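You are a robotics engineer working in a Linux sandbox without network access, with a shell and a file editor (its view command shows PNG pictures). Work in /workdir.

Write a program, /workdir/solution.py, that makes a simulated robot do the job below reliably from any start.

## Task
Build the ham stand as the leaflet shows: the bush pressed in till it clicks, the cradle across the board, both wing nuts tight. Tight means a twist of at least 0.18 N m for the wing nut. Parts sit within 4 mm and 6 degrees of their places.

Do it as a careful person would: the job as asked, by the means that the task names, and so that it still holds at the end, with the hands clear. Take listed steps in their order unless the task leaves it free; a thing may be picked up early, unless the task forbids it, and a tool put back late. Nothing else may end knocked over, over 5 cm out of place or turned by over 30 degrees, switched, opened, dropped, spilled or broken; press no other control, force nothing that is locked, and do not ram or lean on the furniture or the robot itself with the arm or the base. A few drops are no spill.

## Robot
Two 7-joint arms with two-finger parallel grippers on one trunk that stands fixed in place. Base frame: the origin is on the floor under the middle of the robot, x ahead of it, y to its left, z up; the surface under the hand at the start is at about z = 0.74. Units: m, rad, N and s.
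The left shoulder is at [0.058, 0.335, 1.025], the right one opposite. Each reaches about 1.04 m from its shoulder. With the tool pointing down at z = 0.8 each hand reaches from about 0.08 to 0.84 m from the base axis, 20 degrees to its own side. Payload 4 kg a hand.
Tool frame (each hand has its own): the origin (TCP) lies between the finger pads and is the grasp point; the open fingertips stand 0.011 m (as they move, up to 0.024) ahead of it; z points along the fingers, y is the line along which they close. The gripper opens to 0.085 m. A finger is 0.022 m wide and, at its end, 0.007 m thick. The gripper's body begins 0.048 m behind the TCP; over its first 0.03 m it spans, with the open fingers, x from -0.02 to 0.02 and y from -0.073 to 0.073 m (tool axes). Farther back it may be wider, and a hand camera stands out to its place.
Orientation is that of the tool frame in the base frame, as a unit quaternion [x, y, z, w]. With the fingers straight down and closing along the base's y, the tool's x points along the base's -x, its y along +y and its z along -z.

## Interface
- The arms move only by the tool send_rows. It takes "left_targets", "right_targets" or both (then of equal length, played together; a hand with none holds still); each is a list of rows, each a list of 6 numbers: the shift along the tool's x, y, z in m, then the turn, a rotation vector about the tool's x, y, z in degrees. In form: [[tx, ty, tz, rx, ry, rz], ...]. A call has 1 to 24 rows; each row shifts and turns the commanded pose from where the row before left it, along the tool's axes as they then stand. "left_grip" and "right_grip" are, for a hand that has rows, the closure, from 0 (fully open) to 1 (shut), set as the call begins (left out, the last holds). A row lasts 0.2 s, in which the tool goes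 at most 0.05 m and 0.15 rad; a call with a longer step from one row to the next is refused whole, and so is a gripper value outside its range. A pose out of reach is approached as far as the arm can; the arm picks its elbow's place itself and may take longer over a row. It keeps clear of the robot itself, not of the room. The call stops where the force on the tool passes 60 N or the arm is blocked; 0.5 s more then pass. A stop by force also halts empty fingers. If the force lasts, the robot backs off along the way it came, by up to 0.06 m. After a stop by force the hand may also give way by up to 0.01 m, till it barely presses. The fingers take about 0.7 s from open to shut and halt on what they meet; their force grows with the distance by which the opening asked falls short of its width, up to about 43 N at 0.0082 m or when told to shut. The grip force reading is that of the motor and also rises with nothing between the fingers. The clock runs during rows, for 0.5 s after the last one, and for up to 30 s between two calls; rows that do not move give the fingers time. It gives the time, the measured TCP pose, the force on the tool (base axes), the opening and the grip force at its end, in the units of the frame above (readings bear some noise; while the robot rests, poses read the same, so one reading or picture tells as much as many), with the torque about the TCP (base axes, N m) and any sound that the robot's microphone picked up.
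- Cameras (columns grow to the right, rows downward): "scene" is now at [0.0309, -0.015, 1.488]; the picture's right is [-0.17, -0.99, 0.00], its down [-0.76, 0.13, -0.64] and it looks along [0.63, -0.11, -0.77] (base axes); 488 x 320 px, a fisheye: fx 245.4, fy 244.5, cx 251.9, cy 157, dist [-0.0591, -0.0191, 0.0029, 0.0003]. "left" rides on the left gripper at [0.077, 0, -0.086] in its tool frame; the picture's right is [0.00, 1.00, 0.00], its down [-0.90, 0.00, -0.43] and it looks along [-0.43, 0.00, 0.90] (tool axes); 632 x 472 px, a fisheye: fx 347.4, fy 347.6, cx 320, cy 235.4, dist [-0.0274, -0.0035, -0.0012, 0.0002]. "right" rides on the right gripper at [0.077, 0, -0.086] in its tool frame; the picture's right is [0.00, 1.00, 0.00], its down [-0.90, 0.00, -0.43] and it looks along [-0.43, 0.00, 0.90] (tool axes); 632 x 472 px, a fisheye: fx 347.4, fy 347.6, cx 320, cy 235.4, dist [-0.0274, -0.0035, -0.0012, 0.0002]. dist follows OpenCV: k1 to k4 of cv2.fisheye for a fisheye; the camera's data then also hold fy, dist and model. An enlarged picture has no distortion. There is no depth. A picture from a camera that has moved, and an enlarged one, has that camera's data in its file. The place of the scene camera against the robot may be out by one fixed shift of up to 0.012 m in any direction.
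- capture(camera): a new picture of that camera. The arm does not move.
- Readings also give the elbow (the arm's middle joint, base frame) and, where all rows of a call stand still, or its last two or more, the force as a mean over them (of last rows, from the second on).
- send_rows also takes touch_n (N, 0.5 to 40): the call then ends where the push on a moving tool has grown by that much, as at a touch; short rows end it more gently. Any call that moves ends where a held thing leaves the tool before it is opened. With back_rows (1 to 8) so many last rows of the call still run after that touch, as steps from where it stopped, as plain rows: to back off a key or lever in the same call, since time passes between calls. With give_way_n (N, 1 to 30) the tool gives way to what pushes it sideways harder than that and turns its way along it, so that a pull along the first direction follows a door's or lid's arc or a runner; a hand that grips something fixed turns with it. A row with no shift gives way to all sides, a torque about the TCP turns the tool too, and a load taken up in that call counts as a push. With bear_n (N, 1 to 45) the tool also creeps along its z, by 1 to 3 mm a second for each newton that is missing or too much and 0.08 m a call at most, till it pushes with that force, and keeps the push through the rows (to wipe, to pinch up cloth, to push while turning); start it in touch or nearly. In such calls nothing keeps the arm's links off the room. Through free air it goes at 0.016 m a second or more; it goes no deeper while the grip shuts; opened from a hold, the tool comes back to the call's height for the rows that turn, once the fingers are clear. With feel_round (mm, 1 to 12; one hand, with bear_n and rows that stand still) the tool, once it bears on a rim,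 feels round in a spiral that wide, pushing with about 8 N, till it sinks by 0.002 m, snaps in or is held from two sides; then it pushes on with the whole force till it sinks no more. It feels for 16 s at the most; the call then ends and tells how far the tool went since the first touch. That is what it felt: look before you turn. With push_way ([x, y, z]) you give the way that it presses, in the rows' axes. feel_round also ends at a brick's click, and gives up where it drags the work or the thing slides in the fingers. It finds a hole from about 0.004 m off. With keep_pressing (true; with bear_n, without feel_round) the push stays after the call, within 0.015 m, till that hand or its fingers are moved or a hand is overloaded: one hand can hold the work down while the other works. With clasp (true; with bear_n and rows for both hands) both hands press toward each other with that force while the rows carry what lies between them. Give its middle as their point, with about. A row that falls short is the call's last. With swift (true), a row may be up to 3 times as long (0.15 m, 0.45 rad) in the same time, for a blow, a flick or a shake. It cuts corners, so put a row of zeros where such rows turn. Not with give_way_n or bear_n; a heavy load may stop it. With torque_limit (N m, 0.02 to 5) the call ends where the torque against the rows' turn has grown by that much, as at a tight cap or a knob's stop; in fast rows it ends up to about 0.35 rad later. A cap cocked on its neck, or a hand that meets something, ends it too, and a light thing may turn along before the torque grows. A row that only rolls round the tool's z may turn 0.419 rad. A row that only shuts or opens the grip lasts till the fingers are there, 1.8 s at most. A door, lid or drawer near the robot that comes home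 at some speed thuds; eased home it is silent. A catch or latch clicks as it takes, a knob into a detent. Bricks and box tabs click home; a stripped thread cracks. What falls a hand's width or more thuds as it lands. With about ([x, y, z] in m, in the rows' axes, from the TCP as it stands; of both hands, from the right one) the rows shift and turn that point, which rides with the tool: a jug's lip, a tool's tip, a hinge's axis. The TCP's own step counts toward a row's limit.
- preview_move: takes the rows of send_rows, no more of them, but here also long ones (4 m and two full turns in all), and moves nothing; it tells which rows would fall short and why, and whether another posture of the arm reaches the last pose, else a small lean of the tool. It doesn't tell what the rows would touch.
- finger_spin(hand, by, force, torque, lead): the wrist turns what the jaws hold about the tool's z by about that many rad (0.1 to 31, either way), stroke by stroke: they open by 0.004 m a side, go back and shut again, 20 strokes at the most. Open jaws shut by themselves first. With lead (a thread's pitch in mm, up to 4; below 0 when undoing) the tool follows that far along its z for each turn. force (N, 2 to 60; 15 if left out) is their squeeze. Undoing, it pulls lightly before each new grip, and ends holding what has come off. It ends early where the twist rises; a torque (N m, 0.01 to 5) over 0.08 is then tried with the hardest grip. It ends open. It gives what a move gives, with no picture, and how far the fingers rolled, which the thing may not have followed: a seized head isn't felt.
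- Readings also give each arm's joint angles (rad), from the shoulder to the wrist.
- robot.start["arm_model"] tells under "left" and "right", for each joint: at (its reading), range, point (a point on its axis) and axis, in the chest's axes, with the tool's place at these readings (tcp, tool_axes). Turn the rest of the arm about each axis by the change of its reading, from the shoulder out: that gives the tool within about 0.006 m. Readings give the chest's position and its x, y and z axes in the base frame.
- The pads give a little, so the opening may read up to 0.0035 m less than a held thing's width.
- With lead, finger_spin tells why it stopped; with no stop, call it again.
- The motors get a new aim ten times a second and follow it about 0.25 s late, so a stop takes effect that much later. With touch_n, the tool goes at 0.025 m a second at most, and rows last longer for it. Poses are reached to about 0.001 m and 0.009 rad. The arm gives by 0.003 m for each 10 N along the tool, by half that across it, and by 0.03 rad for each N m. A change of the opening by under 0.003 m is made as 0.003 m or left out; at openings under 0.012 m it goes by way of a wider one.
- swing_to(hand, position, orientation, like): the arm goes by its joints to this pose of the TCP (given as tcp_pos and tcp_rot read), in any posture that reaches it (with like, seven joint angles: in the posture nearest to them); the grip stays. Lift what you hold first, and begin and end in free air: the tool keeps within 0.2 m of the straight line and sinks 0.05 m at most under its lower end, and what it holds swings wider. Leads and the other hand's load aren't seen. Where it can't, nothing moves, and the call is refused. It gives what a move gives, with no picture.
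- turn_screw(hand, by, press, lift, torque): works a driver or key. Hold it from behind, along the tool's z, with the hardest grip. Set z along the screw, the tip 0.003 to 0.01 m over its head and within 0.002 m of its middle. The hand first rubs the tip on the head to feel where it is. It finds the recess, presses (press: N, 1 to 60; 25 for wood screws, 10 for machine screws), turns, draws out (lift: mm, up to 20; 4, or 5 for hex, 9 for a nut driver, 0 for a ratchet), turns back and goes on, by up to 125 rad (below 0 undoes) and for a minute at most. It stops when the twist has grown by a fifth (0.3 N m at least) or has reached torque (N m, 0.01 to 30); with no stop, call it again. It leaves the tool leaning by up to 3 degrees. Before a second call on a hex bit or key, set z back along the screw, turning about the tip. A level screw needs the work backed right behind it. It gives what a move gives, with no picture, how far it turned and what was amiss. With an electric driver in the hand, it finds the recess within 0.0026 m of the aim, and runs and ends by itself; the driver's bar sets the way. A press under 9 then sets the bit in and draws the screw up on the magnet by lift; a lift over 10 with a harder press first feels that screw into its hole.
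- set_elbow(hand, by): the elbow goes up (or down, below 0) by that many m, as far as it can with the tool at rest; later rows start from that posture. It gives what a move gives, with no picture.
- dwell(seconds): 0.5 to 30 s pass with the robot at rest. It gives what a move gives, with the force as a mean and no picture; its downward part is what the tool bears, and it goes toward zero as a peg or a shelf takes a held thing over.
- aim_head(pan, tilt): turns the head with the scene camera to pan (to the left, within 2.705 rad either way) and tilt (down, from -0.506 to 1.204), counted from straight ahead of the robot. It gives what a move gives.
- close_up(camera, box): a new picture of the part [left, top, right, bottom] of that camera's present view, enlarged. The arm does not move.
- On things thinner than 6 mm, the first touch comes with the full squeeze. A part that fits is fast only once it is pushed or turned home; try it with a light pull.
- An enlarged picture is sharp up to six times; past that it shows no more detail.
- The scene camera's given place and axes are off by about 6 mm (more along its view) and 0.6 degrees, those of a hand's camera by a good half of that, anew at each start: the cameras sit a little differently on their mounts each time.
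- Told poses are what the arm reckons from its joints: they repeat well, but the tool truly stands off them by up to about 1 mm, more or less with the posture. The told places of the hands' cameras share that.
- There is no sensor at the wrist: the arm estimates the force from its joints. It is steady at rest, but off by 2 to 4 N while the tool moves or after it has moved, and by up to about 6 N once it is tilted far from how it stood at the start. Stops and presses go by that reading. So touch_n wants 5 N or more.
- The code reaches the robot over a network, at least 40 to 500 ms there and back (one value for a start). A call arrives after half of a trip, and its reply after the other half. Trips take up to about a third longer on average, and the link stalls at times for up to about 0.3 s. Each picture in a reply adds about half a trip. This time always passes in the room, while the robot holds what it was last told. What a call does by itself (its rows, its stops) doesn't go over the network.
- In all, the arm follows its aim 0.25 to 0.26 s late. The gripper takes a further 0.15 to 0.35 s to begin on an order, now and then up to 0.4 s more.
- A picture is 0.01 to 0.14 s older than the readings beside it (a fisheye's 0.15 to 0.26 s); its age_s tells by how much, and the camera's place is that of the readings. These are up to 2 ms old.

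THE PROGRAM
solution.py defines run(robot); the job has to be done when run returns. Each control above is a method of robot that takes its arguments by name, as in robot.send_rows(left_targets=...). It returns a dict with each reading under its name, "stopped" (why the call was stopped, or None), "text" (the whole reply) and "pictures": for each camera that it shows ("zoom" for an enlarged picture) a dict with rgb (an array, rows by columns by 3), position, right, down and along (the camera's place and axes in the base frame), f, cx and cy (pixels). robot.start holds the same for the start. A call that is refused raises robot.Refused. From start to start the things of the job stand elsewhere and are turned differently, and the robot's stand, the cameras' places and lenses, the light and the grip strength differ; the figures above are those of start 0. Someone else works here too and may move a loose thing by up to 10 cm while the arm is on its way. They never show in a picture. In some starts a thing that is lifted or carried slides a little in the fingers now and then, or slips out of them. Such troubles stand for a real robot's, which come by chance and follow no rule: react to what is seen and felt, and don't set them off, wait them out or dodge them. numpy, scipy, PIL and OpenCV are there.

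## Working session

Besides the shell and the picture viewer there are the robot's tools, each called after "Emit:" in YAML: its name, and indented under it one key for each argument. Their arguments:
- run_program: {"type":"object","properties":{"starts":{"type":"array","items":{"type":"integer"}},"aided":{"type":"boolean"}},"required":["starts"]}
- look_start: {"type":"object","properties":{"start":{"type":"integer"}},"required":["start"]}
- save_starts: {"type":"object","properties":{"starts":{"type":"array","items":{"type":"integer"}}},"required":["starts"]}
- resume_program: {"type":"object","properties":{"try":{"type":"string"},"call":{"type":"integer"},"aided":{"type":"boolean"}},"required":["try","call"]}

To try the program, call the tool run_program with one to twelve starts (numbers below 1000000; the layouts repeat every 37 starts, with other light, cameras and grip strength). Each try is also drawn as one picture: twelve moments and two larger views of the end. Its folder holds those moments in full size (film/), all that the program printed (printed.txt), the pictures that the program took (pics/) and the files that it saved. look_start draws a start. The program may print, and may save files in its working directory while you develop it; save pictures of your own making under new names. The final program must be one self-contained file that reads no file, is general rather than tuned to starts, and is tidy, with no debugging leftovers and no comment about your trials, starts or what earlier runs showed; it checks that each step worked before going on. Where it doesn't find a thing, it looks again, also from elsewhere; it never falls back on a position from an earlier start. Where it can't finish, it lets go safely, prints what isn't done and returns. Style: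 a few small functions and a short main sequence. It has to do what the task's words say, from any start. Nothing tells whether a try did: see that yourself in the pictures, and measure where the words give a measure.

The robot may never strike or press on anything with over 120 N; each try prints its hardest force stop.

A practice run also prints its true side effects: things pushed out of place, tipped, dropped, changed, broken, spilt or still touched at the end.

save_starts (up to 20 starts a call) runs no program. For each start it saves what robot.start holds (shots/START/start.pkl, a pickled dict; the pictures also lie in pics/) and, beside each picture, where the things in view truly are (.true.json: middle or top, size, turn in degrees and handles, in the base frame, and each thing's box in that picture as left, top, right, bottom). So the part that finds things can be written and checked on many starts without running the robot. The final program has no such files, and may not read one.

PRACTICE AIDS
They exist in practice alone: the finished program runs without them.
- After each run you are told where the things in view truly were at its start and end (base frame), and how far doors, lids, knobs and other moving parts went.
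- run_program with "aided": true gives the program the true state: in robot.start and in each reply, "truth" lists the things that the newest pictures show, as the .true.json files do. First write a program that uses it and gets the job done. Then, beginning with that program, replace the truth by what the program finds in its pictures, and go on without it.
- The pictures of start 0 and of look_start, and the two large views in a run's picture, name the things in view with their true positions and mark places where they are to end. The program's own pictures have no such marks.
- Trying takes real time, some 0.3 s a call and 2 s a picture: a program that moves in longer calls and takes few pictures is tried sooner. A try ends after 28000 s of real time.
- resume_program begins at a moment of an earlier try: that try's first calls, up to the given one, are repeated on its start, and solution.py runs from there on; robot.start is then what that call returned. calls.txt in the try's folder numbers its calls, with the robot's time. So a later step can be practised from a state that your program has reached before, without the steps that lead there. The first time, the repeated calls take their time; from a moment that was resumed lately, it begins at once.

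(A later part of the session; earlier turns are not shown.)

```bash
cd /workdir && sed -n 105,162p src/b_parts.py; cat src/d_arm.py src/e_hand.py
```

```text
                if pinchable(carry(inv(G), points), width):
                    found.append((G, width, dislike + abs(side) / 12 + 3 / bite))
        return [np.array(column) for column in zip(*found)]


def opening_for(width):
    return min(width + 9, 85)


def pinchable(points, width):
    """Whether both pads meet some points, given in the tool frame, at a width at which nothing else does."""
    aside, behind = 11 - np.abs(points[:, 0]) / MM, (fingertip(width * MM) - points[:, 2]) / MM
    held = points[(aside > 0) & (behind > 4) & (aside + behind > 7), 1] / MM
    return min(held.max(initial=0), -held.min(initial=0)) > width / 2 - 1.2 and not any(
        shape.holds(points).any() for shape in (fingers(width + 1), fingers(opening_for(width)), BODY))


X, Y, Z = np.eye(3)
WOOD, CLAY, BRASS = (0, 0.45, -0.45, 0.1), (0.3, 1, -0.6, 0.1), (-0.05, 0.5, -3, -0.5)
STEEL, PAPER, GREEN = (-0.08, 0.08, -0.12, 0.15), (-0.1, 0.2, -0.3, 0.15), (-0.7, -0.05, -0.5, 0.1)
WING = [(6, 1.8), (14.8, 5.3), (18.8, 11.8), (17.9, 19.6), (12.2, 19.5), (6, 10)]
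CRADLE_ARM = [(0, 42), (51.8, 76), (54, 72.6), (0, 37.2)]

BOARD = Kind("board", WOOD, [box(150, 380, -27, 0), box(60, 90, -6.5, 0.01, (0, 10), cut=True),
                       rod(17.4, -19, 0.01, (0, -125), cut=True)]
             + [box(17.3, 37.3, -17.3, 0.01, (x, 135), cut=True) for x in (-42, 42)], 3, fold=1)
TRAY = Kind("tray", GREEN, [box(329.5, 224.5, 0, 12, corner=16), box(323, 218, 12.01, 4.2, corner=13, cut=True, taper=0.98)], 6)
LEAFLET = Kind("leaflet", PAPER, [Prism([(-96, 0), (-92, 0), (42, 265), (38, 265)], -210, 210, "y")], 8, fold=1)
HOLDER = Kind("holder", WOOD, [rod(26, 0, 18), rod(11.6, 1, 18.01, cut=True)], 2, fold=12)
DISH = Kind("dish", CLAY, [box(55.6, 85.4, 0.3, 19.6, corner=7.7), box(49.9, 79.6, 5, 19.61, corner=6, cut=True)], 2,
            pinches=[((0, 0, 16), X, 56, 0), ((0, 20, 16), X, 56, 1), ((0, 41.3, 16), Y, 3, 3)], depth=6.5, rounded=True)
BUSH = Kind("bush", BRASS, [rod(16, 0, 14), rod(30, 14, 23), *bore(10.6, 12.85, 0, 23)], 2, fold=12,
            rests=(STANDING, UPSIDE_DOWN, ON_SIDE), pinches=[((0, 0, 19.5), X, 30, 0), ((0, 0, 5), X, 16, 1)], depth=14)
CRADLE = Kind("cradle", STEEL, [rod(10, 0, 17), rod(22, 17, 40)]
              + [Prism(arm, -11, 11, axis="y") for arm in mirrored(CRADLE_ARM)], 2, rests=(STANDING, ON_SIDE, turn("y", 56)),
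              pinches=[((0, 0, 36), Y, 22, 0), ((0, 0, 26), X, 22, 1), ((38, 0, 64.5), (-34, 0, 52), 4, 3)], depth=17)
UPRIGHT = Kind("upright", WOOD, [box(16, 36, 0, 16), box(16, 56, 16, 156), rod(6, 156, 230.8, (-3, 0)), rod(6, 230.8, 232, (-3, 0), taper=0.6),
                           box(6.02, 13.5, 96, 156.01, (5, 0), cut=True)], 3, fold=1,
               rests=(STANDING, ON_BACK, ON_FRONT), holds=FIRM, depth=16, lean=60,
               pinches=[((x, 0, z), Y, 56, abs(z - 90) / 40) for x in (0, 4, -4) for z in (70, 100, 130)]
               + [((0, y, z), X, 16, abs(z - 90) / 40) for y in (-12, 12) for z in (80, 110, 140)])
BRACE = Kind("brace", WOOD, [box(78.8, 11.5, 0.25, 57.75)], 2, flips=True, rests=(STANDING, ON_SIDE), rounded=True,
             depth=60, rise=88, lean=22,
             pinches=[((0, 0, 50), Y, 12, 0), ((0, 0, 40), X, 79, 1), ((0, 0, 29), Z, 58, 1)], holds=FINE)
SADDLE = Kind("saddle", WOOD, [box(120, 50, 0, 26), Prism([(-27.52, 26.01), (0, 10), (27.52, 26.01)], -25.01, 25.01, "y", cut=True)]
              + [rod(7.4, -0.01, 26.01, (x, 0), cut=True) for x in (-45, 45)], 2,
              pinches=[((0, 0, 9), Y, 50, 0), ((20, 0, 17), Y, 50, 1)], depth=76)
SLEEVE = Kind("sleeve", STEEL, [rod(15, 0, 30), *bore(6.9, 8.6, 0, 30)], 1.5, fold=12, flips=True, rests=(STANDING, ON_SIDE),
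              pinches=[((0, 0, 22), X, 15, 0), ((0, 0, 15), X, 15, 0.5), ((4.5, 0, 15), Z, 30, 2)], depth=50)
BAR = Kind("bar", STEEL, [box(120, 22, 0, 8)] + [rod(7.8, -0.01, 8.01, (x, 0), cut=True) for x in (-45, 45)], 2, flips=True,
           pinches=[((0, 0, 4), Y, 22, 0)], depth=20)
NUT = Kind("wing nut", BRASS, [rod(15, 0, 11)] + [Prism(wing, -1.9, 1.9, axis="y") for wing in mirrored(WING)]
           + bore(6.6, 8.4, 0, 11), 1, rests=[STANDING] + [ON_SIDE @ turn("z", roll) for roll in (17, 0, -17)],
           pinches=[((0, 0, 8), Y, 15, 0), ((0, 0, 9), Z, 19, 2), ((0, 4.5, 5.5), Z, 11, 2)]
           + [((0, 0, 15), (1, y, 0), 37, 1) for y in (0.3, 0, -0.3)],
           holds=list(product((-7, 0, 7), (2.5, 5, 8.2))), depth=6.2, rise=26, lean=60, threaded=True)
BATTENS = {BRACE: Kind("battens", WOOD, [box(72, 6, 0, 8, (0, y)) for y in (-17, 17)], 3),
           BAR: Kind("battens", WOOD, [box(6, 30, 0, 8, (x, 0)) for x in (-24, 24)], 3)}


# ---------------------------------------------------------------- arms

def euler_zyz(R):
    tilt = np.arccos(np.clip(R[..., 2, 2], -1, 1))
    return np.stack([np.arctan2(R[..., 1, 2], R[..., 0, 2]), tilt, np.arctan2(R[..., 2, 1], -R[..., 2, 0])], -1)


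def wrapped(radians):
    return (radians + np.pi) % (2 * np.pi) - np.pi


class Arm:
    """The kinematics of one arm: where joint angles put the tool, and which angles suit a tool pose."""

    SWIVELS = np.radians([-50, -25, 0, 25, 50])

    def __init__(self, model, chest):
        self.rest, self.limits = np.array(model["at"]), np.array(model["range"])
        self.points, self.axes = carry(chest, model["point"]), np.array(model["axis"]) @ chest[:3, :3].T
        self.axes /= norm(self.axes, axis=1)[:, None]
        self.tool = shift(*model["tcp"])
        self.tool[:3, :3] = np.array(model["tool_axes"]).T
        self.tool = chest @ self.tool
        self.shoulder = np.r_[self.points[0, :2], self.points[1, 2]]
        ends = np.array([self.points[1], self.points[3], self.points[5], spot(self.tool)])
        links = np.vstack([UP, np.diff(ends, axis=0)])
        self.lengths = norm(links[1:], axis=1)
        self.signs = np.ones(7)
        self.signs[::2] = np.sign(np.sum(links * self.axes[::2], 1))
        self.roll = turn("z", -heading(self.tool_pose(np.zeros((1, 7)))[0, :3, 0]))[:3, :3]

    def tool_pose(self, angles):
        R, p = np.eye(3), np.zeros(3)
        for point, axis, change in zip(self.points, self.axes, (angles - self.rest).T):
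            step = Rotation.from_rotvec(change[:, None] * axis).as_matrix()
            R, p = R @ step, p + np.einsum("...ij,...j->...i", R, point - step @ point)
        T = np.tile(np.eye(4), (len(angles), 1, 1))
        T[:, :3, :3], T[:, :3, 3] = R, p
        return T @ self.tool

    def postures(self, poses):
        """For tool poses (n): joint angles (n, k, 7) with the elbow up, and how awkward each is (inf: impossible).

        It is awkward for a joint to be near its stop, and for the wrist to be near where the other arm waits.
        """
        upper, fore, hand = self.lengths
        way = poses[:, :3, 3] - hand * poses[:, :3, 2] - self.shoulder
        apart = norm(way[:, :2] - [0.34, -2.25 * self.shoulder[1]], axis=1)[:, None]
        span = norm(way, axis=1)[:, None]
        way = (way / span)[:, None]
        bend = np.arccos(np.clip((span ** 2 - upper ** 2 - fore ** 2) / (2 * upper * fore), -1, 1))
        lift = np.arctan2(fore * np.sin(bend), upper + fore * np.cos(bend))[..., None]
        level = np.cross(UP, way)
        level /= norm(level, axis=-1, keepdims=True)
        hinge = np.cos(self.SWIVELS)[:, None] * level + np.sin(self.SWIVELS)[:, None] * np.cross(way, level)
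        frames = []
        for tip in (lift, lift - bend[..., None]):
            z = np.cos(tip) * way + np.sin(tip) * np.cross(way, hinge)
            frames.append(np.stack([np.cross(hinge, z), hinge, z], -1))
        wrist = euler_zyz(np.swapaxes(frames[1], -1, -2) @ poses[:, None, :3, :3] @ self.roll)
        trunk = np.concatenate([euler_zyz(frames[0]), np.broadcast_to(bend[..., None], wrist[..., :1].shape)], -1)
        flipped = wrist * [1, -1, 1] + [np.pi, 0, np.pi]
        angles = wrapped(np.concatenate([np.concatenate([trunk, w], -1) for w in (wrist, flipped)], 1)) * self.signs
        room = np.minimum(angles - self.limits[:, 0], self.limits[:, 1] - angles)
        tight = np.maximum(0, 1 - room / [0.5, 0.5, 0.5, 0.9, 1.2, 0.45, 0.6])
        cost = (3 * tight ** 2).sum(-1) + 0.4 * np.tile(self.SWIVELS, 2) ** 2
        cost += np.maximum(0, 1 - np.abs(angles[..., 5]) / 0.35) + np.maximum(0, 0.36 - apart) * 20
        return angles, np.where(np.all(room > [0.2, 0.1, 0.2, 0.3, 0.3, 0.1, 0.2], -1) & (apart > 0.25), cost, np.inf)

    def posture(self, poses, near):
        """The joint angles for the first of some poses that are most like given ones, and how awkward they get."""
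        angles, cost = self.postures(np.array(poses))
        cost = cost.max(0)
        best = np.argmin(np.minimum(cost, 9) + 5 * np.abs(angles[0] - near).sum(1))
        return angles[0, best], cost[best]

    def choices(self, poses, near):
        """For each way round of the wrist that suits all of some poses: angles for the first and their awkwardness."""
        angles, cost = self.postures(np.array(poses))
        cost = cost.max(0)
        order = cost + 0.2 * np.abs(angles[0] - near).sum(1)
        bests = [half[order[half].argmin()] for half in np.arange(len(cost)).reshape(2, -1)]
        return [(angles[0, k], cost[k]) for k in sorted(bests, key=order.__getitem__) if np.isfinite(cost[k])]


# ---------------------------------------------------------------- the things on the table

TABLE, TRAY_FLOOR = 0.74, 0.744


class Thing:
    """A thing of some kind at a pose; a part also has a seat on the board and the parts that bear it there."""

    def __init__(self, kind, seat=None, bearers=(), pose=None):
        self.kind, self.seat, self.bearers, self.pose = kind, seat, bearers, pose
        self.seated, self.fast, self.shunned = False, kind not in (BUSH, NUT), []

    @property
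    def done(self):
        return self.seated and self.fast

    @property
    def points(self):
        return carry(self.pose, self.kind.solid.points)

    @property
    def middle(self):
        return carry(self.pose, self.kind.solid.middle)

    @property
    def shapes(self):
        return [] if self.pose is None else [(self.kind.solid, self.pose)]


class Relief:
    """The height of whatever stands on the table, to the millimetre."""

    CORNER, SHAPE = np.array([0.1, -0.9]), (1200, 1800)

    def __init__(self, things):
        shapes = [shape for thing in things for shape in thing.shapes]
        self.blockers = [(solid, T) for solid, T in shapes if solid is not TRAY.solid]
        points = np.vstack([np.zeros((0, 3))] + [carry(T, solid.skin) for solid, T in shapes])
        points = points[np.argsort(points[:, 2])]
        self.maps = {0: np.full(self.SHAPE, TABLE, np.float32)}
        self.maps[0][self.cells(points)] = np.maximum(points[:, 2], TABLE)

    def cells(self, points):
        return tuple(np.clip((points[..., i] - self.CORNER[i]) / MM, 0, self.SHAPE[i] - 1).astype(np.int32) for i in (0, 1))

    def height(self, points, margin=1):
        """The greatest height within a margin (mm) of each point."""
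        if margin not in self.maps:
            self.maps[margin] = cv2.dilate(self.maps[0], np.ones((2 * margin + 1,) * 2, np.uint8))
        return self.maps[margin][self.cells(points)]

    def room(self, poses, points, margin):
        """For each pose, how far the points that it carries stay above everything within the margin."""
        points = carry(poses.astype(np.float32), points.astype(np.float32))
        return (points[..., 2] - self.height(points, margin)).min(-1)


class Trouble(Exception):
    """A step did not go as it should, and some things may not be where they are thought to be."""

    def __init__(self, what, *doubts):
        super().__init__(what)
        self.doubts = doubts


# ---------------------------------------------------------------- hands

CAMERA = shift(0.077, 0, -0.086) @ turn("y", -25.56) @ turn("z", 90)
DOWN = turn("y", 180)
EMPTY = 0.6 * MM
PLAIN_EXITS = list(product((0, 0.05), (0, 0.03, 0.07, 0.12, 0.18, 0.25), [0]))
ALL_EXITS = list(product((0, 0.02, 0.04, 0.09), (0, 0.05, 0.11, 0.19), (0, -0.08, 0.08)))
Station = namedtuple("Station", "pose angles toll")


def backed(T, distance):
    return T @ shift(z=-distance)


class Hand:
    """One arm with its gripper and camera. It keeps its measured pose and what it holds."""

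    def __init__(self, robot, name):
        self.robot, self.name, start = robot, name, robot.start
        chest = shift(*start["chest position"])
        chest[:3, :3] = np.array(start["chest axes"]).T
        self.arm, self.lens, self.mount = Arm(start["arm_model"][name], chest), start["pictures"][name], CAMERA
        self.side = np.sign(self.arm.shoulder[1])
        self.home = shift(*self.arm.shoulder + [0.36, 0.1 * self.side, 0.06]) @ turn("z", 180) @ DOWN
        self.load, self.in_hand, self.origin, self.heard, self.refusals = None, None, None, "", []
        self.stand, self.drift = self.home, np.eye(4)
        self.note(start)

    @property
    def fingers(self):
        return fingers(round(self.width / MM))

    @property
    def shapes(self):
        return [(self.fingers, self.pose), (BODY, self.pose)]

    def note(self, reply):
        """Takes in the readings."""
        rot, place, self.angles, self.width, self.force = (np.array(reply[f"{self.name}_{key}"]) for key in (
            "tcp_rot", "tcp_pos", "joint angles", "width", "wrist_force"))
        self.pose, self.reply = twist(np.r_[place, Rotation.from_quat(rot).as_rotvec()]), reply
        self.heard += "".join(line for line in reply["text"].splitlines() if line.startswith("heard"))
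        self.parted = "left the tool" in str(reply.get("stopped"))
        if self.load:
            self.load.pose = self.pose @ self.in_hand
            if self.width < EMPTY or self.parted:
                raise Trouble(f"the {self.load.kind.name} slipped", self.load)

    def hold(self, pose):
        """Notes where the load is."""
        self.in_hand, self.load.pose = inv(self.pose) @ pose, pose

    def reached(self, T):
        return not self.reply["stopped"] and norm(spot(T) - spot(self.pose)) < 15 * MM

    def send(self, rows, **options):
        options[self.name + "_targets"] = np.c_[np.array(rows)[:, :3], np.degrees(np.array(rows)[:, 3:])].tolist()
        self.note(self.robot.send_rows(**options))

    def glide(self, *poses, pace=30 * MM, **options):
        """Goes straight from pose to pose, by so much a row; gives whether it got there."""
        path = [self.pose]
        for A, B in zip((self.pose, *poses), poses):
            count = int(max(norm(spot(B) - spot(A)) / pace, swivel(A, B) / 7)) + 1
            path += [between(A, B, (step + 1) / count) for step in range(count)]
        for first in range(0, len(path) - 1, 24):
            leg = path[first:first + 25]
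            self.send([untwist(inv(a) @ b) for a, b in zip(leg, leg[1:])], **options)
            if not self.reached(leg[-1]):
                return False
        return True

    def go(self, *poses, **options):
        if not (self.glide(*poses, **options) or self.parted and self.glide(*poses, **options)):
            raise Trouble(f"the {self.name} arm was held up")

    def roll(self, degrees, pace, **options):
        count = int(abs(degrees) / pace) + 1
        self.send([np.radians([0, 0, 0, 0, 0, degrees / count])] * count, **options)

    def open(self, opening):
        """Sets the opening, in millimetres."""
        if abs(self.width / MM - opening) > 1.5 or not opening:
            self.send([np.zeros(6)], **{self.name + "_grip": float(max(0, 1 - opening / 85.3))})

    def settle(self):
        self.note(self.robot.dwell(seconds=0.5))

    def hull(self):
        """Points on the hand and its load, in the tool frame."""
        load = carry(self.in_hand, self.load.kind.solid.points[::4]) if self.load else np.zeros((0, 3))
        return np.vstack([self.fingers.points[::2], BODY_SKIN, load])

    def can_glide(self, A, B, relief, near, least=-np.inf):
        """Whether the straight way is in reach and no tighter than its ends, of which the last has some room."""
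        path = np.array([between(A, B, part) for part in np.linspace(0, 1, 12)])
        rooms = [relief.room(path, self.hull(), margin) for margin in (0, 3)]
        angles, cost = self.arm.posture(path[:0:-1], near)
        free = rooms[1][-1] > least and all(room.min() >= min(room[[0, -1]].min(), 5 * MM) - 1e-4 for room in rooms)
        return free and np.isfinite(cost) and np.abs(angles - near).max() < 1.5

    def arc(self, first, last, count):
        """The tool's poses while the joints turn evenly from one station to another."""
        part = np.linspace(0, 1, count)[:, None]
        path = self.arm.tool_pose(first.angles + part * (last.angles - first.angles))
        ends = [np.r_[spot(T) - spot(P), untwist(T @ inv(P))[3:]] for T, P in ((first.pose, path[0]), (last.pose, path[-1]))]
        return np.array([nudged(T, mend) for T, mend in zip(path, (1 - part) * ends[0] + part * ends[1])])

    def can_swing(self, first, last, relief):
        path = self.arc(first, last, 30)
        stray = norm(spot(path) - np.linspace(spot(first.pose), spot(last.pose), 30), axis=1).max()
        sinks = path[[0, -1], 2, 3].min() - path[:, 2, 3].min()
        return stray < 0.19 and sinks < 0.045 and relief.room(path, self.hull(), 20).min() > 20 * MM

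    def withdrawn(self, T, height):
        """The pose raised, and drawn towards the shoulder as far as the arm's length asks."""
        way = spot(backed(raised(T, height), self.arm.lengths[2])) - self.arm.shoulder
        excess = norm(way[:2]) - np.sqrt(max(0.71 ** 2 - way[2] ** 2, 0))
        return shift(*-way[:2] / norm(way[:2]) * np.clip(excess, 0, height), height) @ T

    @cached_property
    def stations(self):
        """Easy postures high over the table, to swing by."""
        places = self.arm.shoulder + np.array([[0.3, 0.08, -0.05], [0.32, -0.1, -0.05]]) * [1, self.side, 1]
        trunks = self.arm.postures(np.array([at(place, DOWN) for place in places]))[0][:, 2, :4]
        wrists = [(0, 1.3), (0, 0.6), *product((-1.5, 1.5), (-1, -0.45, 0.45, 1))]
        angles = np.array([np.r_[trunk, wrist, roll] for trunk, wrist, roll in product(trunks, wrists, (-2, 0, 2))])
        return [Station(T, q, 0) for T, q in zip(self.arm.tool_pose(angles), angles)]

    def exits(self, T, angles, relief, moves, toll=0):
        """Stations with room to swing that are a straight way off a pose: back, up and to the side."""
        poses = [shift(y=aside) @ self.withdrawn(backed(T, back), up) for back, up, aside in moves]
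        return [Station(P, self.arm.posture([P], angles)[0] if i else angles, toll + 0.8 * bool(i) + 7 * norm(spot(P) - spot(T)))
                for i, (P, room) in enumerate(zip(poses, relief.room(np.array(poses), self.hull(), 20)))
                if room > 21 * MM and (not i or self.can_glide(T, P, relief, angles))]

    def route(self, starts, goals, relief):
        """The quickest chain of swings from a start to a goal, as its stations; empty where there is none."""
        def time(a, b):
            return 2 + 3 * np.abs(a.angles - b.angles).max() + b.toll

        stations = goals + self.stations + starts
        ahead = [0] * len(goals) + [min(time(a, goal) for goal in goals) for a in stations[len(goals):]]
        heap, done = [(a.toll, a.toll, [i]) for i, a in enumerate(starts, len(stations) - len(starts))], set()
        for _ in range(1500):
            if not heap:
                break
            _, spent, way = heapq.heappop(heap)
            leg = [stations[i] for i in way[-2:]]
            if way[-1] in done or len(leg) > 1 and (self.refused(*leg) or not self.can_swing(*leg, relief)):
                continue
            if way[-1] < len(goals):
                return [stations[i] for i in way]
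            done.add(way[-1])
            for i, b in enumerate(goals + self.stations):
                heapq.heappush(heap, (spent + time(leg[-1], b) + ahead[i], spent + time(leg[-1], b), way + [i]))
        return []

    def refused(self, a, b):
        return any(np.abs(np.r_[a.angles, b.angles] - swing).max() < 0.3 for swing in self.refusals)

    def travel(self, T, relief, then=()):
        """Goes through free air to a pose, in a posture that also suits those that follow; gives whether it could."""
        self.stand, self.drift = T, np.eye(4)
        for _ in range(12):
            postures = self.arm.choices([T, *then], self.angles)
            if postures and np.abs(postures[0][0] - self.angles).max() < 0.7 and self.can_glide(self.pose, T, relief, self.angles):
                self.go(T)
                return True
            for moves in (PLAIN_EXITS, ALL_EXITS):
                goals = [goal for angles, cost in postures for goal in self.exits(T, angles, relief, moves, 3 * cost)]
                way = goals and self.route(self.exits(self.pose, self.angles, relief, moves), goals, relief)
                if way:
                    break
            else:
                trace("noway", len(goals), len(postures))
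                return False
            self.approach(way[0].pose)
            if all(self.swing(station) for station in way[1:]):
                self.approach(T)
                return True
        return False

    def approach(self, T):
        if norm(spot(T) - spot(self.pose)) > 3 * MM:
            self.go(T)

    def reach(self, T, relief, then=()):
        if not self.travel(T, relief, then):
            raise Trouble(f"the {self.name} arm finds no free way")

    def park(self, relief):
        """Goes aside with the fingers down, turned as the wrist likes it."""
        poses = np.array([self.home @ turn("z", yaw) for yaw in range(0, 360, 30)])
        angles, cost = self.arm.postures(poses)
        self.reach(poses[(cost + np.abs(angles - self.angles).max(2)).min(1).argmin()], relief)

    def swing(self, station):
        """Goes to a station by the joints or, where the robot declines that, along the same arc; gives whether it got there."""
        trace("swing", self.name, self.angles, station.angles)
        start = Station(self.pose, self.angles, 0)
        try:
            self.note(self.robot.swing_to(hand=self.name, position=spot(station.pose).tolist(), like=station.angles.tolist(),
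                                          orientation=Rotation.from_matrix(station.pose[:3, :3]).as_quat().tolist()))
        except self.robot.Refused:
            self.glide(*self.arc(start, station, int(np.abs(station.angles - start.angles).max() / 0.1) + 2)[1:])
            trace("arc", self.angles, six(inv(station.pose) @ self.pose), self.reply["stopped"])
        if self.reply["stopped"]:
            raise Trouble(f"the {self.name} arm was held up")
        if self.reached(station.pose) and swivel(self.pose, station.pose) < 5:
            return True
        self.refusals.append(np.r_[start.angles, station.angles])
        return False

    def view(self, points, blockers=(), widest=330):
        """An enlarged picture round some points, in which the fingers and other shapes may be in the way."""
        self.settle()
        picture = close_up(self.robot, self.name, self.lens, carry(inv(self.pose @ self.mount), points), widest)
        self.pose = at(spot(self.pose), camera_pose(picture) @ inv(CAMERA))
        return View(picture, self.drift @ self.pose @ self.mount, [(self.fingers, self.pose), (PALM, self.pose), *blockers])

    def calibrate(self):
        """Finds how the camera sits on the hand from where it sees the finger pads."""
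        views, pads = [], []
        for opening in (21, 76):
            self.open(opening)
            self.settle()
            pads.append(pad_sides(self.width / MM))
            corners = carry(inv(CAMERA), pads[-1].points)
            views.append(View(close_up(self.robot, self.name, self.lens, corners, 330, 30), np.eye(4)))
        T, match, _ = fit(views, pads, inv(CAMERA), freedom(3, 0.3))
        if match > 0.6:
            self.mount = inv(T)
        return match


def camera_pose(picture):
    T = shift(*picture["position"])
    T[:3, :3] = Rotation.from_matrix(np.array([picture[axis] for axis in ("right", "down", "along")]).T).as_matrix()
    return T


def close_up(robot, camera, lens, points, widest, border=12):
    """The camera's enlarged picture round points that are given in its own frame."""
    aside = norm(points[:, :2], axis=1, keepdims=True) + 1e-9
    off_axis = np.arctan2(aside, points[:, 2:])
    pixels = lens["f"] * points[:, :2] / aside * off_axis * (1 + lens["dist"][0] * off_axis ** 2) + [lens["cx"], lens["cy"]]
    size = np.array(lens["rgb"].shape[1::-1])
    low, high = np.clip(pixels.min(0), 0, size), np.clip(pixels.max(0), 0, size)
    side = np.clip((high - low).max() + 2 * border, size[0] / 6, min(widest, size[1]))
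    corner = np.clip((low + high - side) / 2, 0, size - side)
    return robot.close_up(camera=camera, box=np.r_[corner, corner + side].astype(int).tolist())["pictures"]["zoom"]
```

```bash
cd /workdir && cat src/f_plan.py src/g_bench.py src/i_survey.py src/j_main.py
```

```text
# ---------------------------------------------------------------- choosing grips

STANDOFF, LIFT = 50 * MM, 35 * MM


def clearance(relief, tools, width):
    """What it costs in nearness to other things to open, come in and close at these tool poses (inf: a collision)."""
    points = np.vstack([fingers(opening).points for opening in (width, opening_for(width))])
    points = points[(points[:, 2] > 0) | (np.arange(len(points)) % 3 == 0)]
    cost = np.full(len(tools), np.inf)
    free = np.flatnonzero(relief.room(tools, points[::9], 1) > -MM)
    for hull, margin, least in ((BODY_SKIN, 9, 7 * MM), (points, 1, -MM)):
        for distance in (0, STANDOFF):
            free = free[relief.room(backed(tools[free], distance), hull, margin) > least]
    cost[free] = np.clip(1 - relief.room(tools[free], points, 3) / (3.5 * MM), 0, 1.2) * 1.5
    return cost


def tool_costs(hand, tools, widths, relief, rise=LIFT, lean=50):
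    """How awkward it is for a hand to take or leave something at each of some tool poses (inf: impossible)."""
    tilt = np.degrees(np.arccos(np.clip(-tools[..., 2, 2], -1, 1)))
    cost = (tilt / lean) ** 2
    wrist = spot(backed(tools, hand.arm.lengths[2]))
    cost[(tilt > 95) | (norm(wrist - hand.arm.shoulder, axis=-1) > 0.75) | (wrist[..., 0] < 0.24)] = np.inf
    for width in np.unique(widths):
        some = np.isfinite(cost) & (widths == width)
        cost[some] += clearance(relief, tools[some], width)
    some = np.isfinite(cost)
    stages = (tools[some], raised(tools[some], rise), backed(tools[some], STANDOFF))
    cost[some] += np.max([hand.arm.postures(stage)[1] for stage in stages], 0).min(1)
    return cost


def grip_costs(hands, kind, poses, *more):
    """For each hand and grip, how awkward it is with the part at the best of some poses, and that pose."""
    grips, widths, dislike = kind.grips
    costs = np.array([tool_costs(hand, poses[:, None] @ grips, widths, *more) for hand in hands])
    return costs.min(1) + dislike, poses[costs.argmin(1)]


Move = namedtuple("Move", "hand thing grip source goal seats")


def plan(bench, thing, seats=True):
    """The next move of a part on the cheapest way to its seat, directly or by stops on the table; or else to any stop."""
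    kind, hands, relief = thing.kind, bench.hands, bench.relief(thing, *bench.hands)
    taking, sources = grip_costs(hands, kind, thing.pose @ kind.twins, relief)
    for hand, tool in thing.shunned:
        tools = sources[hands.index(hand)] @ kind.grips[0]
        taking[hands.index(hand)] += 4 * np.exp(-norm(tools[:, :3, 1:3] - tool[:3, 1:3], axis=(1, 2)) / 0.4)
    ends = [grip_costs(hands, kind, bench.board.pose @ thing.seat @ kind.seatings, relief, kind.rise, kind.lean)]
    if not seats or (taking + ends[0][0]).min() > 9:
        ends += [grip_costs(hands, kind, stop @ kind.twins, relief) for stop in stops_for(kind, bench.board, relief)]
    putting = np.array([costs for costs, _ in ends])
    left = np.r_[0, np.full(len(ends) - 1, np.inf)]
    for _ in range(3):
        onward = (putting + left[:, None, None]).min(0)
        left[1:] = (putting[1:] + onward).min((1, 2)) + 5
    total = taking + putting + (left if seats else np.r_[np.inf, np.zeros(len(ends) - 1)])[:, None, None]
    end, h, grip = np.unravel_index(total.argmin(), total.shape)
    trace("plan", kind.name, hands[h].name, kind.grips[1][grip], grip, end == 0, total.min(), angle((sources[h, grip] @ kind.grips[0][grip])[:3, 2], -UP), angle((ends[end][1][h, grip] @ kind.grips[0][grip])[:3, 2], -UP))
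    return Move(hands[h], thing, grip, sources[h, grip], ends[end][1][h, grip], end == 0) if np.isfinite(total.min()) else None


def next_move(bench, thing):
    """The next move of a part or, where no hand gets at it, one that takes a loose neighbour out of the way."""
    points = thinned(carry(thing.pose, thing.kind.solid.points), 60)[:, None, :2]
    gaps = {part: norm(points - carry(part.pose, part.kind.solid.points)[:, :2], axis=2).min()
            for part in bench.parts if part.pose is not None and not part.seated and part is not thing}
    for part in [thing] + sorted((part for part in gaps if gaps[part] < 50 * MM), key=gaps.get):
        move = plan(bench, part, seats=part is thing)
        if move:
            return move
    return None


def stops_for(kind, board, relief):
    """Free places in front of the board to put a part down in, in every way that it can lie."""
    sides = np.clip([0.03, -0.04, 0.1], board.pose[1, 3] - 0.13, board.pose[1, 3] + 0.13)
    stops = [shift(board.pose[0, 3] - 0.15, y, TABLE) @ lay for y in sides for lay in np.vstack(kind.lays(30))]
    room = relief.room(np.array(stops), kind.solid.points[::4], 15)
    return [stop for stop, free in zip(stops, room > -0.5 * MM) if free]


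# ---------------------------------------------------------------- the bench

def parts_in_order():
    """The parts in the leaflet's order, each with its seat on the board and the places on other parts that bear it."""
    def place(x, y, z, yaw=0):
        return shift(x * MM, y * MM, z * MM) @ turn("z", yaw)

    bush = Thing(BUSH, place(0, -125, -14))
    uprights = [Thing(UPRIGHT, place(42, 135, -16, 180)), Thing(UPRIGHT, place(-42, 135, -16))]
    grooves = [(upright, np.array([5, 0, 156]) * MM) for upright in uprights]
    studs = [(upright, np.array([-3, 0, 232]) * MM) for upright in uprights]
    return [Thing(DISH, place(0, 10, -6.5)), bush, Thing(CRADLE, place(0, -125, -8), [(bush, 23 * MM * UP)]), *uprights,
            Thing(BRACE, place(0, 135, 80), grooves), Thing(SADDLE, place(0, 135, 140), studs),
            *(Thing(SLEEVE, place(x, 135, 166), [stud]) for x, stud in zip((45, -45), studs)),
            Thing(BAR, place(0, 135, 196), studs),
            *(Thing(NUT, place(x, 135, 209.8), [stud]) for x, stud in zip((45, -45), studs))]


class Bench:
    """The robot's hands and all that it knows to be on the table."""

    def __init__(self, robot):
        self.robot, self.hands = robot, [Hand(robot, "left"), Hand(robot, "right")]
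        self.board, self.trays, self.parts = Thing(BOARD), [Thing(TRAY), Thing(TRAY)], parts_in_order()
        self.leaflet, self.holder = Thing(LEAFLET), Thing(HOLDER)
        self.battens = {kind: Thing(BATTENS[kind]) for kind in BATTENS}
        self.things = [self.board, *self.trays, self.leaflet, self.holder, *self.parts, *self.battens.values()]
        self.stocked, self.doubts, self.mishaps, self.dice = False, [], 0, np.random.default_rng(0)

    @property
    def undone(self):
        return [part for part in self.parts if not part.done]

    def relief(self, *left_out):
        """The relief of all things and hands but some; a hand's load is left out with it."""
        left_out += tuple(hand.load for hand in self.hands if hand in left_out)
        return Relief([thing for thing in self.things + self.hands if thing not in left_out])

    def doubt(self, *things):
        self.doubts += [thing for thing in things if thing not in self.doubts]

    def other(self, hand):
        return self.hands[hand is self.hands[0]]

    def shift_board(self, pose):
        for part in self.parts:
            if part.seated:
                part.pose = pose @ inv(self.board.pose) @ part.pose
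        self.board.pose = pose

    def make_way(self, hand):
        """Takes the other hand aside."""
        other = self.other(hand)
        if norm(spot(other.pose) - spot(other.home)) > 0.02:
            other.park(self.relief(other))


# ---------------------------------------------------------------- finding things

def head_view(robot, points):
    """The scene camera's enlarged picture round some points."""
    lens = robot.capture(camera="scene")["pictures"]["scene"]
    eye = camera_pose(lens)
    return View(close_up(robot, "scene", lens, carry(inv(eye), points), 300, 0), eye)


def find_big(robot, kind, places):
    """Looks for a big thing with the scene camera, at one place after another; gives its pose or None."""
    for x, y in places:
        centre = np.array([x, y, TABLE])
        robot.aim_head(pan=float(np.arctan2(y, x) / 2), tilt=0.7 if kind is LEAFLET else 0.85)
        view = head_view(robot, np.vstack([square(centre, 0.3), centre + UP * (0.35 if kind is LEAFLET else 0)]))
        worth, T = spy(Chart(view, centre, 0.2 + kind.solid.size / 2, 3 * MM), kind, kind.lays(4), 6, 8)[0]
        trace("big", [view], kind.solid, T, worth, T)
        if worth > 0.5:
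            ray = carry(T, kind.solid.middle) - spot(view.pose)
            return shift(*ray / ray[2] * (kind.rests[0][2, 3] + TABLE - T[2, 3])) @ levelled(T, STANDING)
    return None


def spot_board(bench):
    """Finds roughly where the board is with the scene camera."""
    pose, known = find_big(bench.robot, BOARD, [(0.65, 0.07), (0.65, -0.15), (0.65, 0.25), (0.5, 0), (0.8, 0)]), bench.board.pose
    if pose is None:
        raise Trouble("the board is not to be seen")
    if known is None or norm(spot(pose) - spot(known)) > 30 * MM or swivel(pose, known) > 4:
        bench.shift_board(pose)


def measure_board(bench):
    """Measures the board from above with a hand's camera; gives by how much that mends its place."""
    board, rough = bench.board, spot(bench.board.pose)
    hand = vantage(bench, bench.hands, square(rough, 0.08), FROM_ABOVE)
    if hand:
        bench.shift_board(refit_flat(board, hand.view(board.points, bench.relief(hand).blockers, widest=460)))
    return spot(board.pose) - rough


def find_furniture(bench):
    """Finds the board, the trays at its ends and the leaflet behind it."""
    spot_board(bench)
    x, y = spot(bench.board.pose)[:2]
    for tray, side in zip(bench.trays, (0.33, -0.33)):
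        tray.pose = find_big(bench.robot, TRAY, [(x - 0.05, y + side), (x - 0.05, y + 1.4 * side)])
    bench.leaflet.pose = find_big(bench.robot, LEAFLET, [(x + 0.25, y + side) for side in (0, 0.2, -0.2)])
    mend = shift(*measure_board(bench))
    for thing in [*bench.trays, bench.leaflet]:
        thing.pose = None if thing.pose is None else mend @ thing.pose


def refit_flat(thing, view):
    """Betters the pose of the board or a tray from a wide view."""
    T, match, _ = fit([view], thing.kind.solid, thing.pose, freedom((14, 14, 0.01), (0.002, 0.002, 2)), 8)
    trace("flat", [view], thing.kind.solid, T, match, thing.pose)
    return T if match > SEEN else thing.pose


def confirm(bench, hand, kind, guess):
    """Makes sure of a sighting in a closer picture and in one from aside; gives the pose or None."""
    points, relief = carry(guess, kind.solid.points), bench.relief(hand)
    views = [hand.view(points, relief.blockers)]
    T, match, _ = identify(views, kind, guess, relief)
    trace("cand", kind.name, match, views[0].tint(kind, T), carry(T, kind.solid.middle) / MM)
    if match < SURE or views[0].tint(kind, T) < 0.4:
        return None
    T, match, _ = identify(look(hand, points, relief, views), kind, T, relief)
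    over_ground, over_things = hover(kind, T, relief)
    trace("ground", match, over_ground / MM, over_things / MM, in_board(bench.board, kind, T))
    return T if match > SURE and over_ground > -5 * MM and over_things < 15 * MM and not in_board(bench.board, kind, T) else None


def in_board(board, kind, T):
    """Whether a pose would put a part well into the wood of the board."""
    points = carry(inv(board.pose) @ raised(T, 3 * MM), kind.solid.points)
    return BOARD.solid.holds(points + square(np.zeros(3), 3 * MM)[:, None]).all(0).any()


SURE = 0.65


def survey(bench, hand, centre, wanted):
    """Looks for the wanted things round a place, the big ones first. One that was lost may lie on others."""
    view = hand.view(square(centre, 0.2), widest=420)
    for tray in bench.trays:
        if tray.pose is not None and norm(spot(tray.pose) - centre) < 0.05:
            tray.pose = refit_flat(tray, view)
    chart = Chart(view, centre, 0.27, 1.2 * MM)
    for kind in sorted({thing.kind for thing in wanted}, key=lambda kind: -kind.solid.size):
        lays = [raised(poses, height * MM) for poses in kind.lays(np.clip(0.4 / kind.solid.size, 3, 15))
                for height in (6, 27)[:1 + bench.stocked]]
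        doubts = 0
        for worth, guess in spy(chart, kind, lays, 6, 3, rivals(bench, kind)):
            missing = [thing for thing in wanted if thing.kind is kind and thing.pose is None]
            trace("worth", kind.name, worth, spot(guess) / MM) if missing and (worth > 0.4 or not doubts) else None
            if not missing or worth < 0.5 or doubts == 3:
                break
            taken = view.sample(view.cover(rivals(bench, kind)), view.pixels(kind.top(guess))[None])
            if taken.mean() < 0.4 and hover(kind, guess, bench.relief(hand))[0] > -12 * MM:
                missing[0].pose = confirm(bench, hand, kind, guess)
                doubts += missing[0].pose is None


def rivals(bench, kind):
    """The shapes of the known things that a sighting of this kind must not be on."""
    return [shape for thing in bench.parts + [bench.holder] for shape in thing.shapes
            if thing.kind is kind or thing.seated or not bench.stocked]


def find_parts(bench, wanted, places):
    """Looks for things at some places, and then all over the table, the nearest places first."""
    middle = spot(bench.board.pose)
    grid = [middle + [x, y, 0] for x, y in product((-0.15, 0.02, 0.19), np.arange(-0.6, 0.7, 0.2))]
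    grid.sort(key=lambda point: min(norm(point - place) for place in places[-1:]))
    for place in places + grid:
        if all(thing.pose is not None for thing in wanted if thing.seat is not None):
            return
        centre = np.r_[place[:2], TABLE]
        hand = vantage(bench, bench.hands, square(centre + 30 * MM * UP, 0.08), FROM_ABOVE)
        if hand:
            survey(bench, hand, centre, [thing for thing in wanted if thing.pose is None])


def find_again(bench, thing):
    """Looks anew at a thing that is in doubt, and searches for it if it has gone."""
    if thing is bench.board:
        for hand in bench.hands:
            hand.park(bench.relief(hand))
        spot_board(bench)
        return measure_board(bench)
    middle, hand = thing.middle, vantage(bench, bench.hands, thing.points, FROM_ASIDE)
    views = look(hand, thing.points, bench.relief(hand)) if hand else []
    found = views and identify(views, thing.kind, thing.pose, bench.relief(thing, *bench.hands))
    if found and found.match > SURE:
        thing.pose = found.pose
        near = norm(thing.middle - carry(bench.board.pose @ thing.seat, thing.kind.solid.middle)) < 12 * MM
        thing.seated = near and sits(thing.kind, thing.pose, find_seat(bench, thing, views))
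    else:
        thing.pose, thing.seated = None, False
        find_parts(bench, [thing], [middle])


# ---------------------------------------------------------------- the job

def take_stock(bench):
    """Tunes the hands' cameras and finds everything on the table."""
    for hand in bench.hands:
        hand.park(bench.relief(hand))
        hand.calibrate()
    find_furniture(bench)
    find_parts(bench, bench.parts + [bench.holder], [spot(tray.pose) for tray in bench.trays if tray.pose is not None])
    for part in (part for part in bench.parts if part.pose is not None):
        if part.kind is CRADLE and part.pose[2, 2] > 0.9 and bench.holder.pose is None:
            bench.holder.pose = part.pose @ shift(z=-MM)
        if part.kind in BATTENS and hover(part.kind, part.pose, bench.relief(part, *bench.hands))[0] > 4 * MM:
            bench.battens[part.kind].pose = shift(*part.middle[:2], TRAY_FLOOR) @ turn("z", heading(part.pose[:3, 0]))
    bench.stocked = True


def advance(bench, part):
    """Does the next thing that a part needs."""
    if part.pose is None:
        find_parts(bench, [part], [spot(bench.board.pose)])
    if part.pose is None:
        raise Trouble(f"the {part.kind.name} is not to be seen")
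    if part.seated:
        return (press_home if part.kind is BUSH else screw_down)(bench, part)
    move = next_move(bench, part)
    if not move:
        if bench.mishaps % 2:
            drag(bench, part)
        raise Trouble(f"no hand gets at the {part.kind.name}", part)
    if pick(bench, move):
        (seat_part if move.seats else set_down)(bench, move.hand, move.goal)
        move.thing.shunned.clear()


def let_go(bench):
    """Empties the hands and takes them up from the things."""
    for hand in bench.hands:
        thing, hand.load = hand.load, None
        if thing:
            bench.doubt(thing)
            hand.open(0)
            hand.load = thing if hand.width > EMPTY else None
        if hand.load:
            put_aside(bench, hand)
        if bench.relief(hand).room(hand.pose[None], hand.hull(), 10)[0] < 10 * MM:
            hand.glide(backed(hand.pose, STANDOFF), pace=15 * MM, touch_n=12)


def next_step(bench):
    """Clears up after a mishap, or else goes on with the first part that is not done."""
    let_go(bench)
    if not bench.stocked:
        take_stock(bench)
    elif bench.doubts:
        find_again(bench, bench.doubts.pop(0))
    else:
        part = bench.undone[0]
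        advance(bench, part)
        bench.mishaps *= not part.done


def stand_clear(bench):
    let_go(bench)
    for hand in bench.hands:
        hand.park(bench.relief(hand))


def attempt(step, bench):
    """Runs a step and gives whether it went well; notes the things that a mishap in it leaves in doubt."""
    try:
        step(bench)
        return True
    except (Trouble, bench.robot.Refused) as trouble:
        print(f"Setback: {trouble}.")
        trace("TROUBLE", trouble)
        bench.doubt(*getattr(trouble, "doubts", ()))
        bench.mishaps += 1
        return False


def build(bench):
    for _ in range(120):
        if bench.undone and bench.mishaps < 12:
            attempt(next_step, bench)
    any(attempt(stand_clear, bench) for _ in range(3))
```

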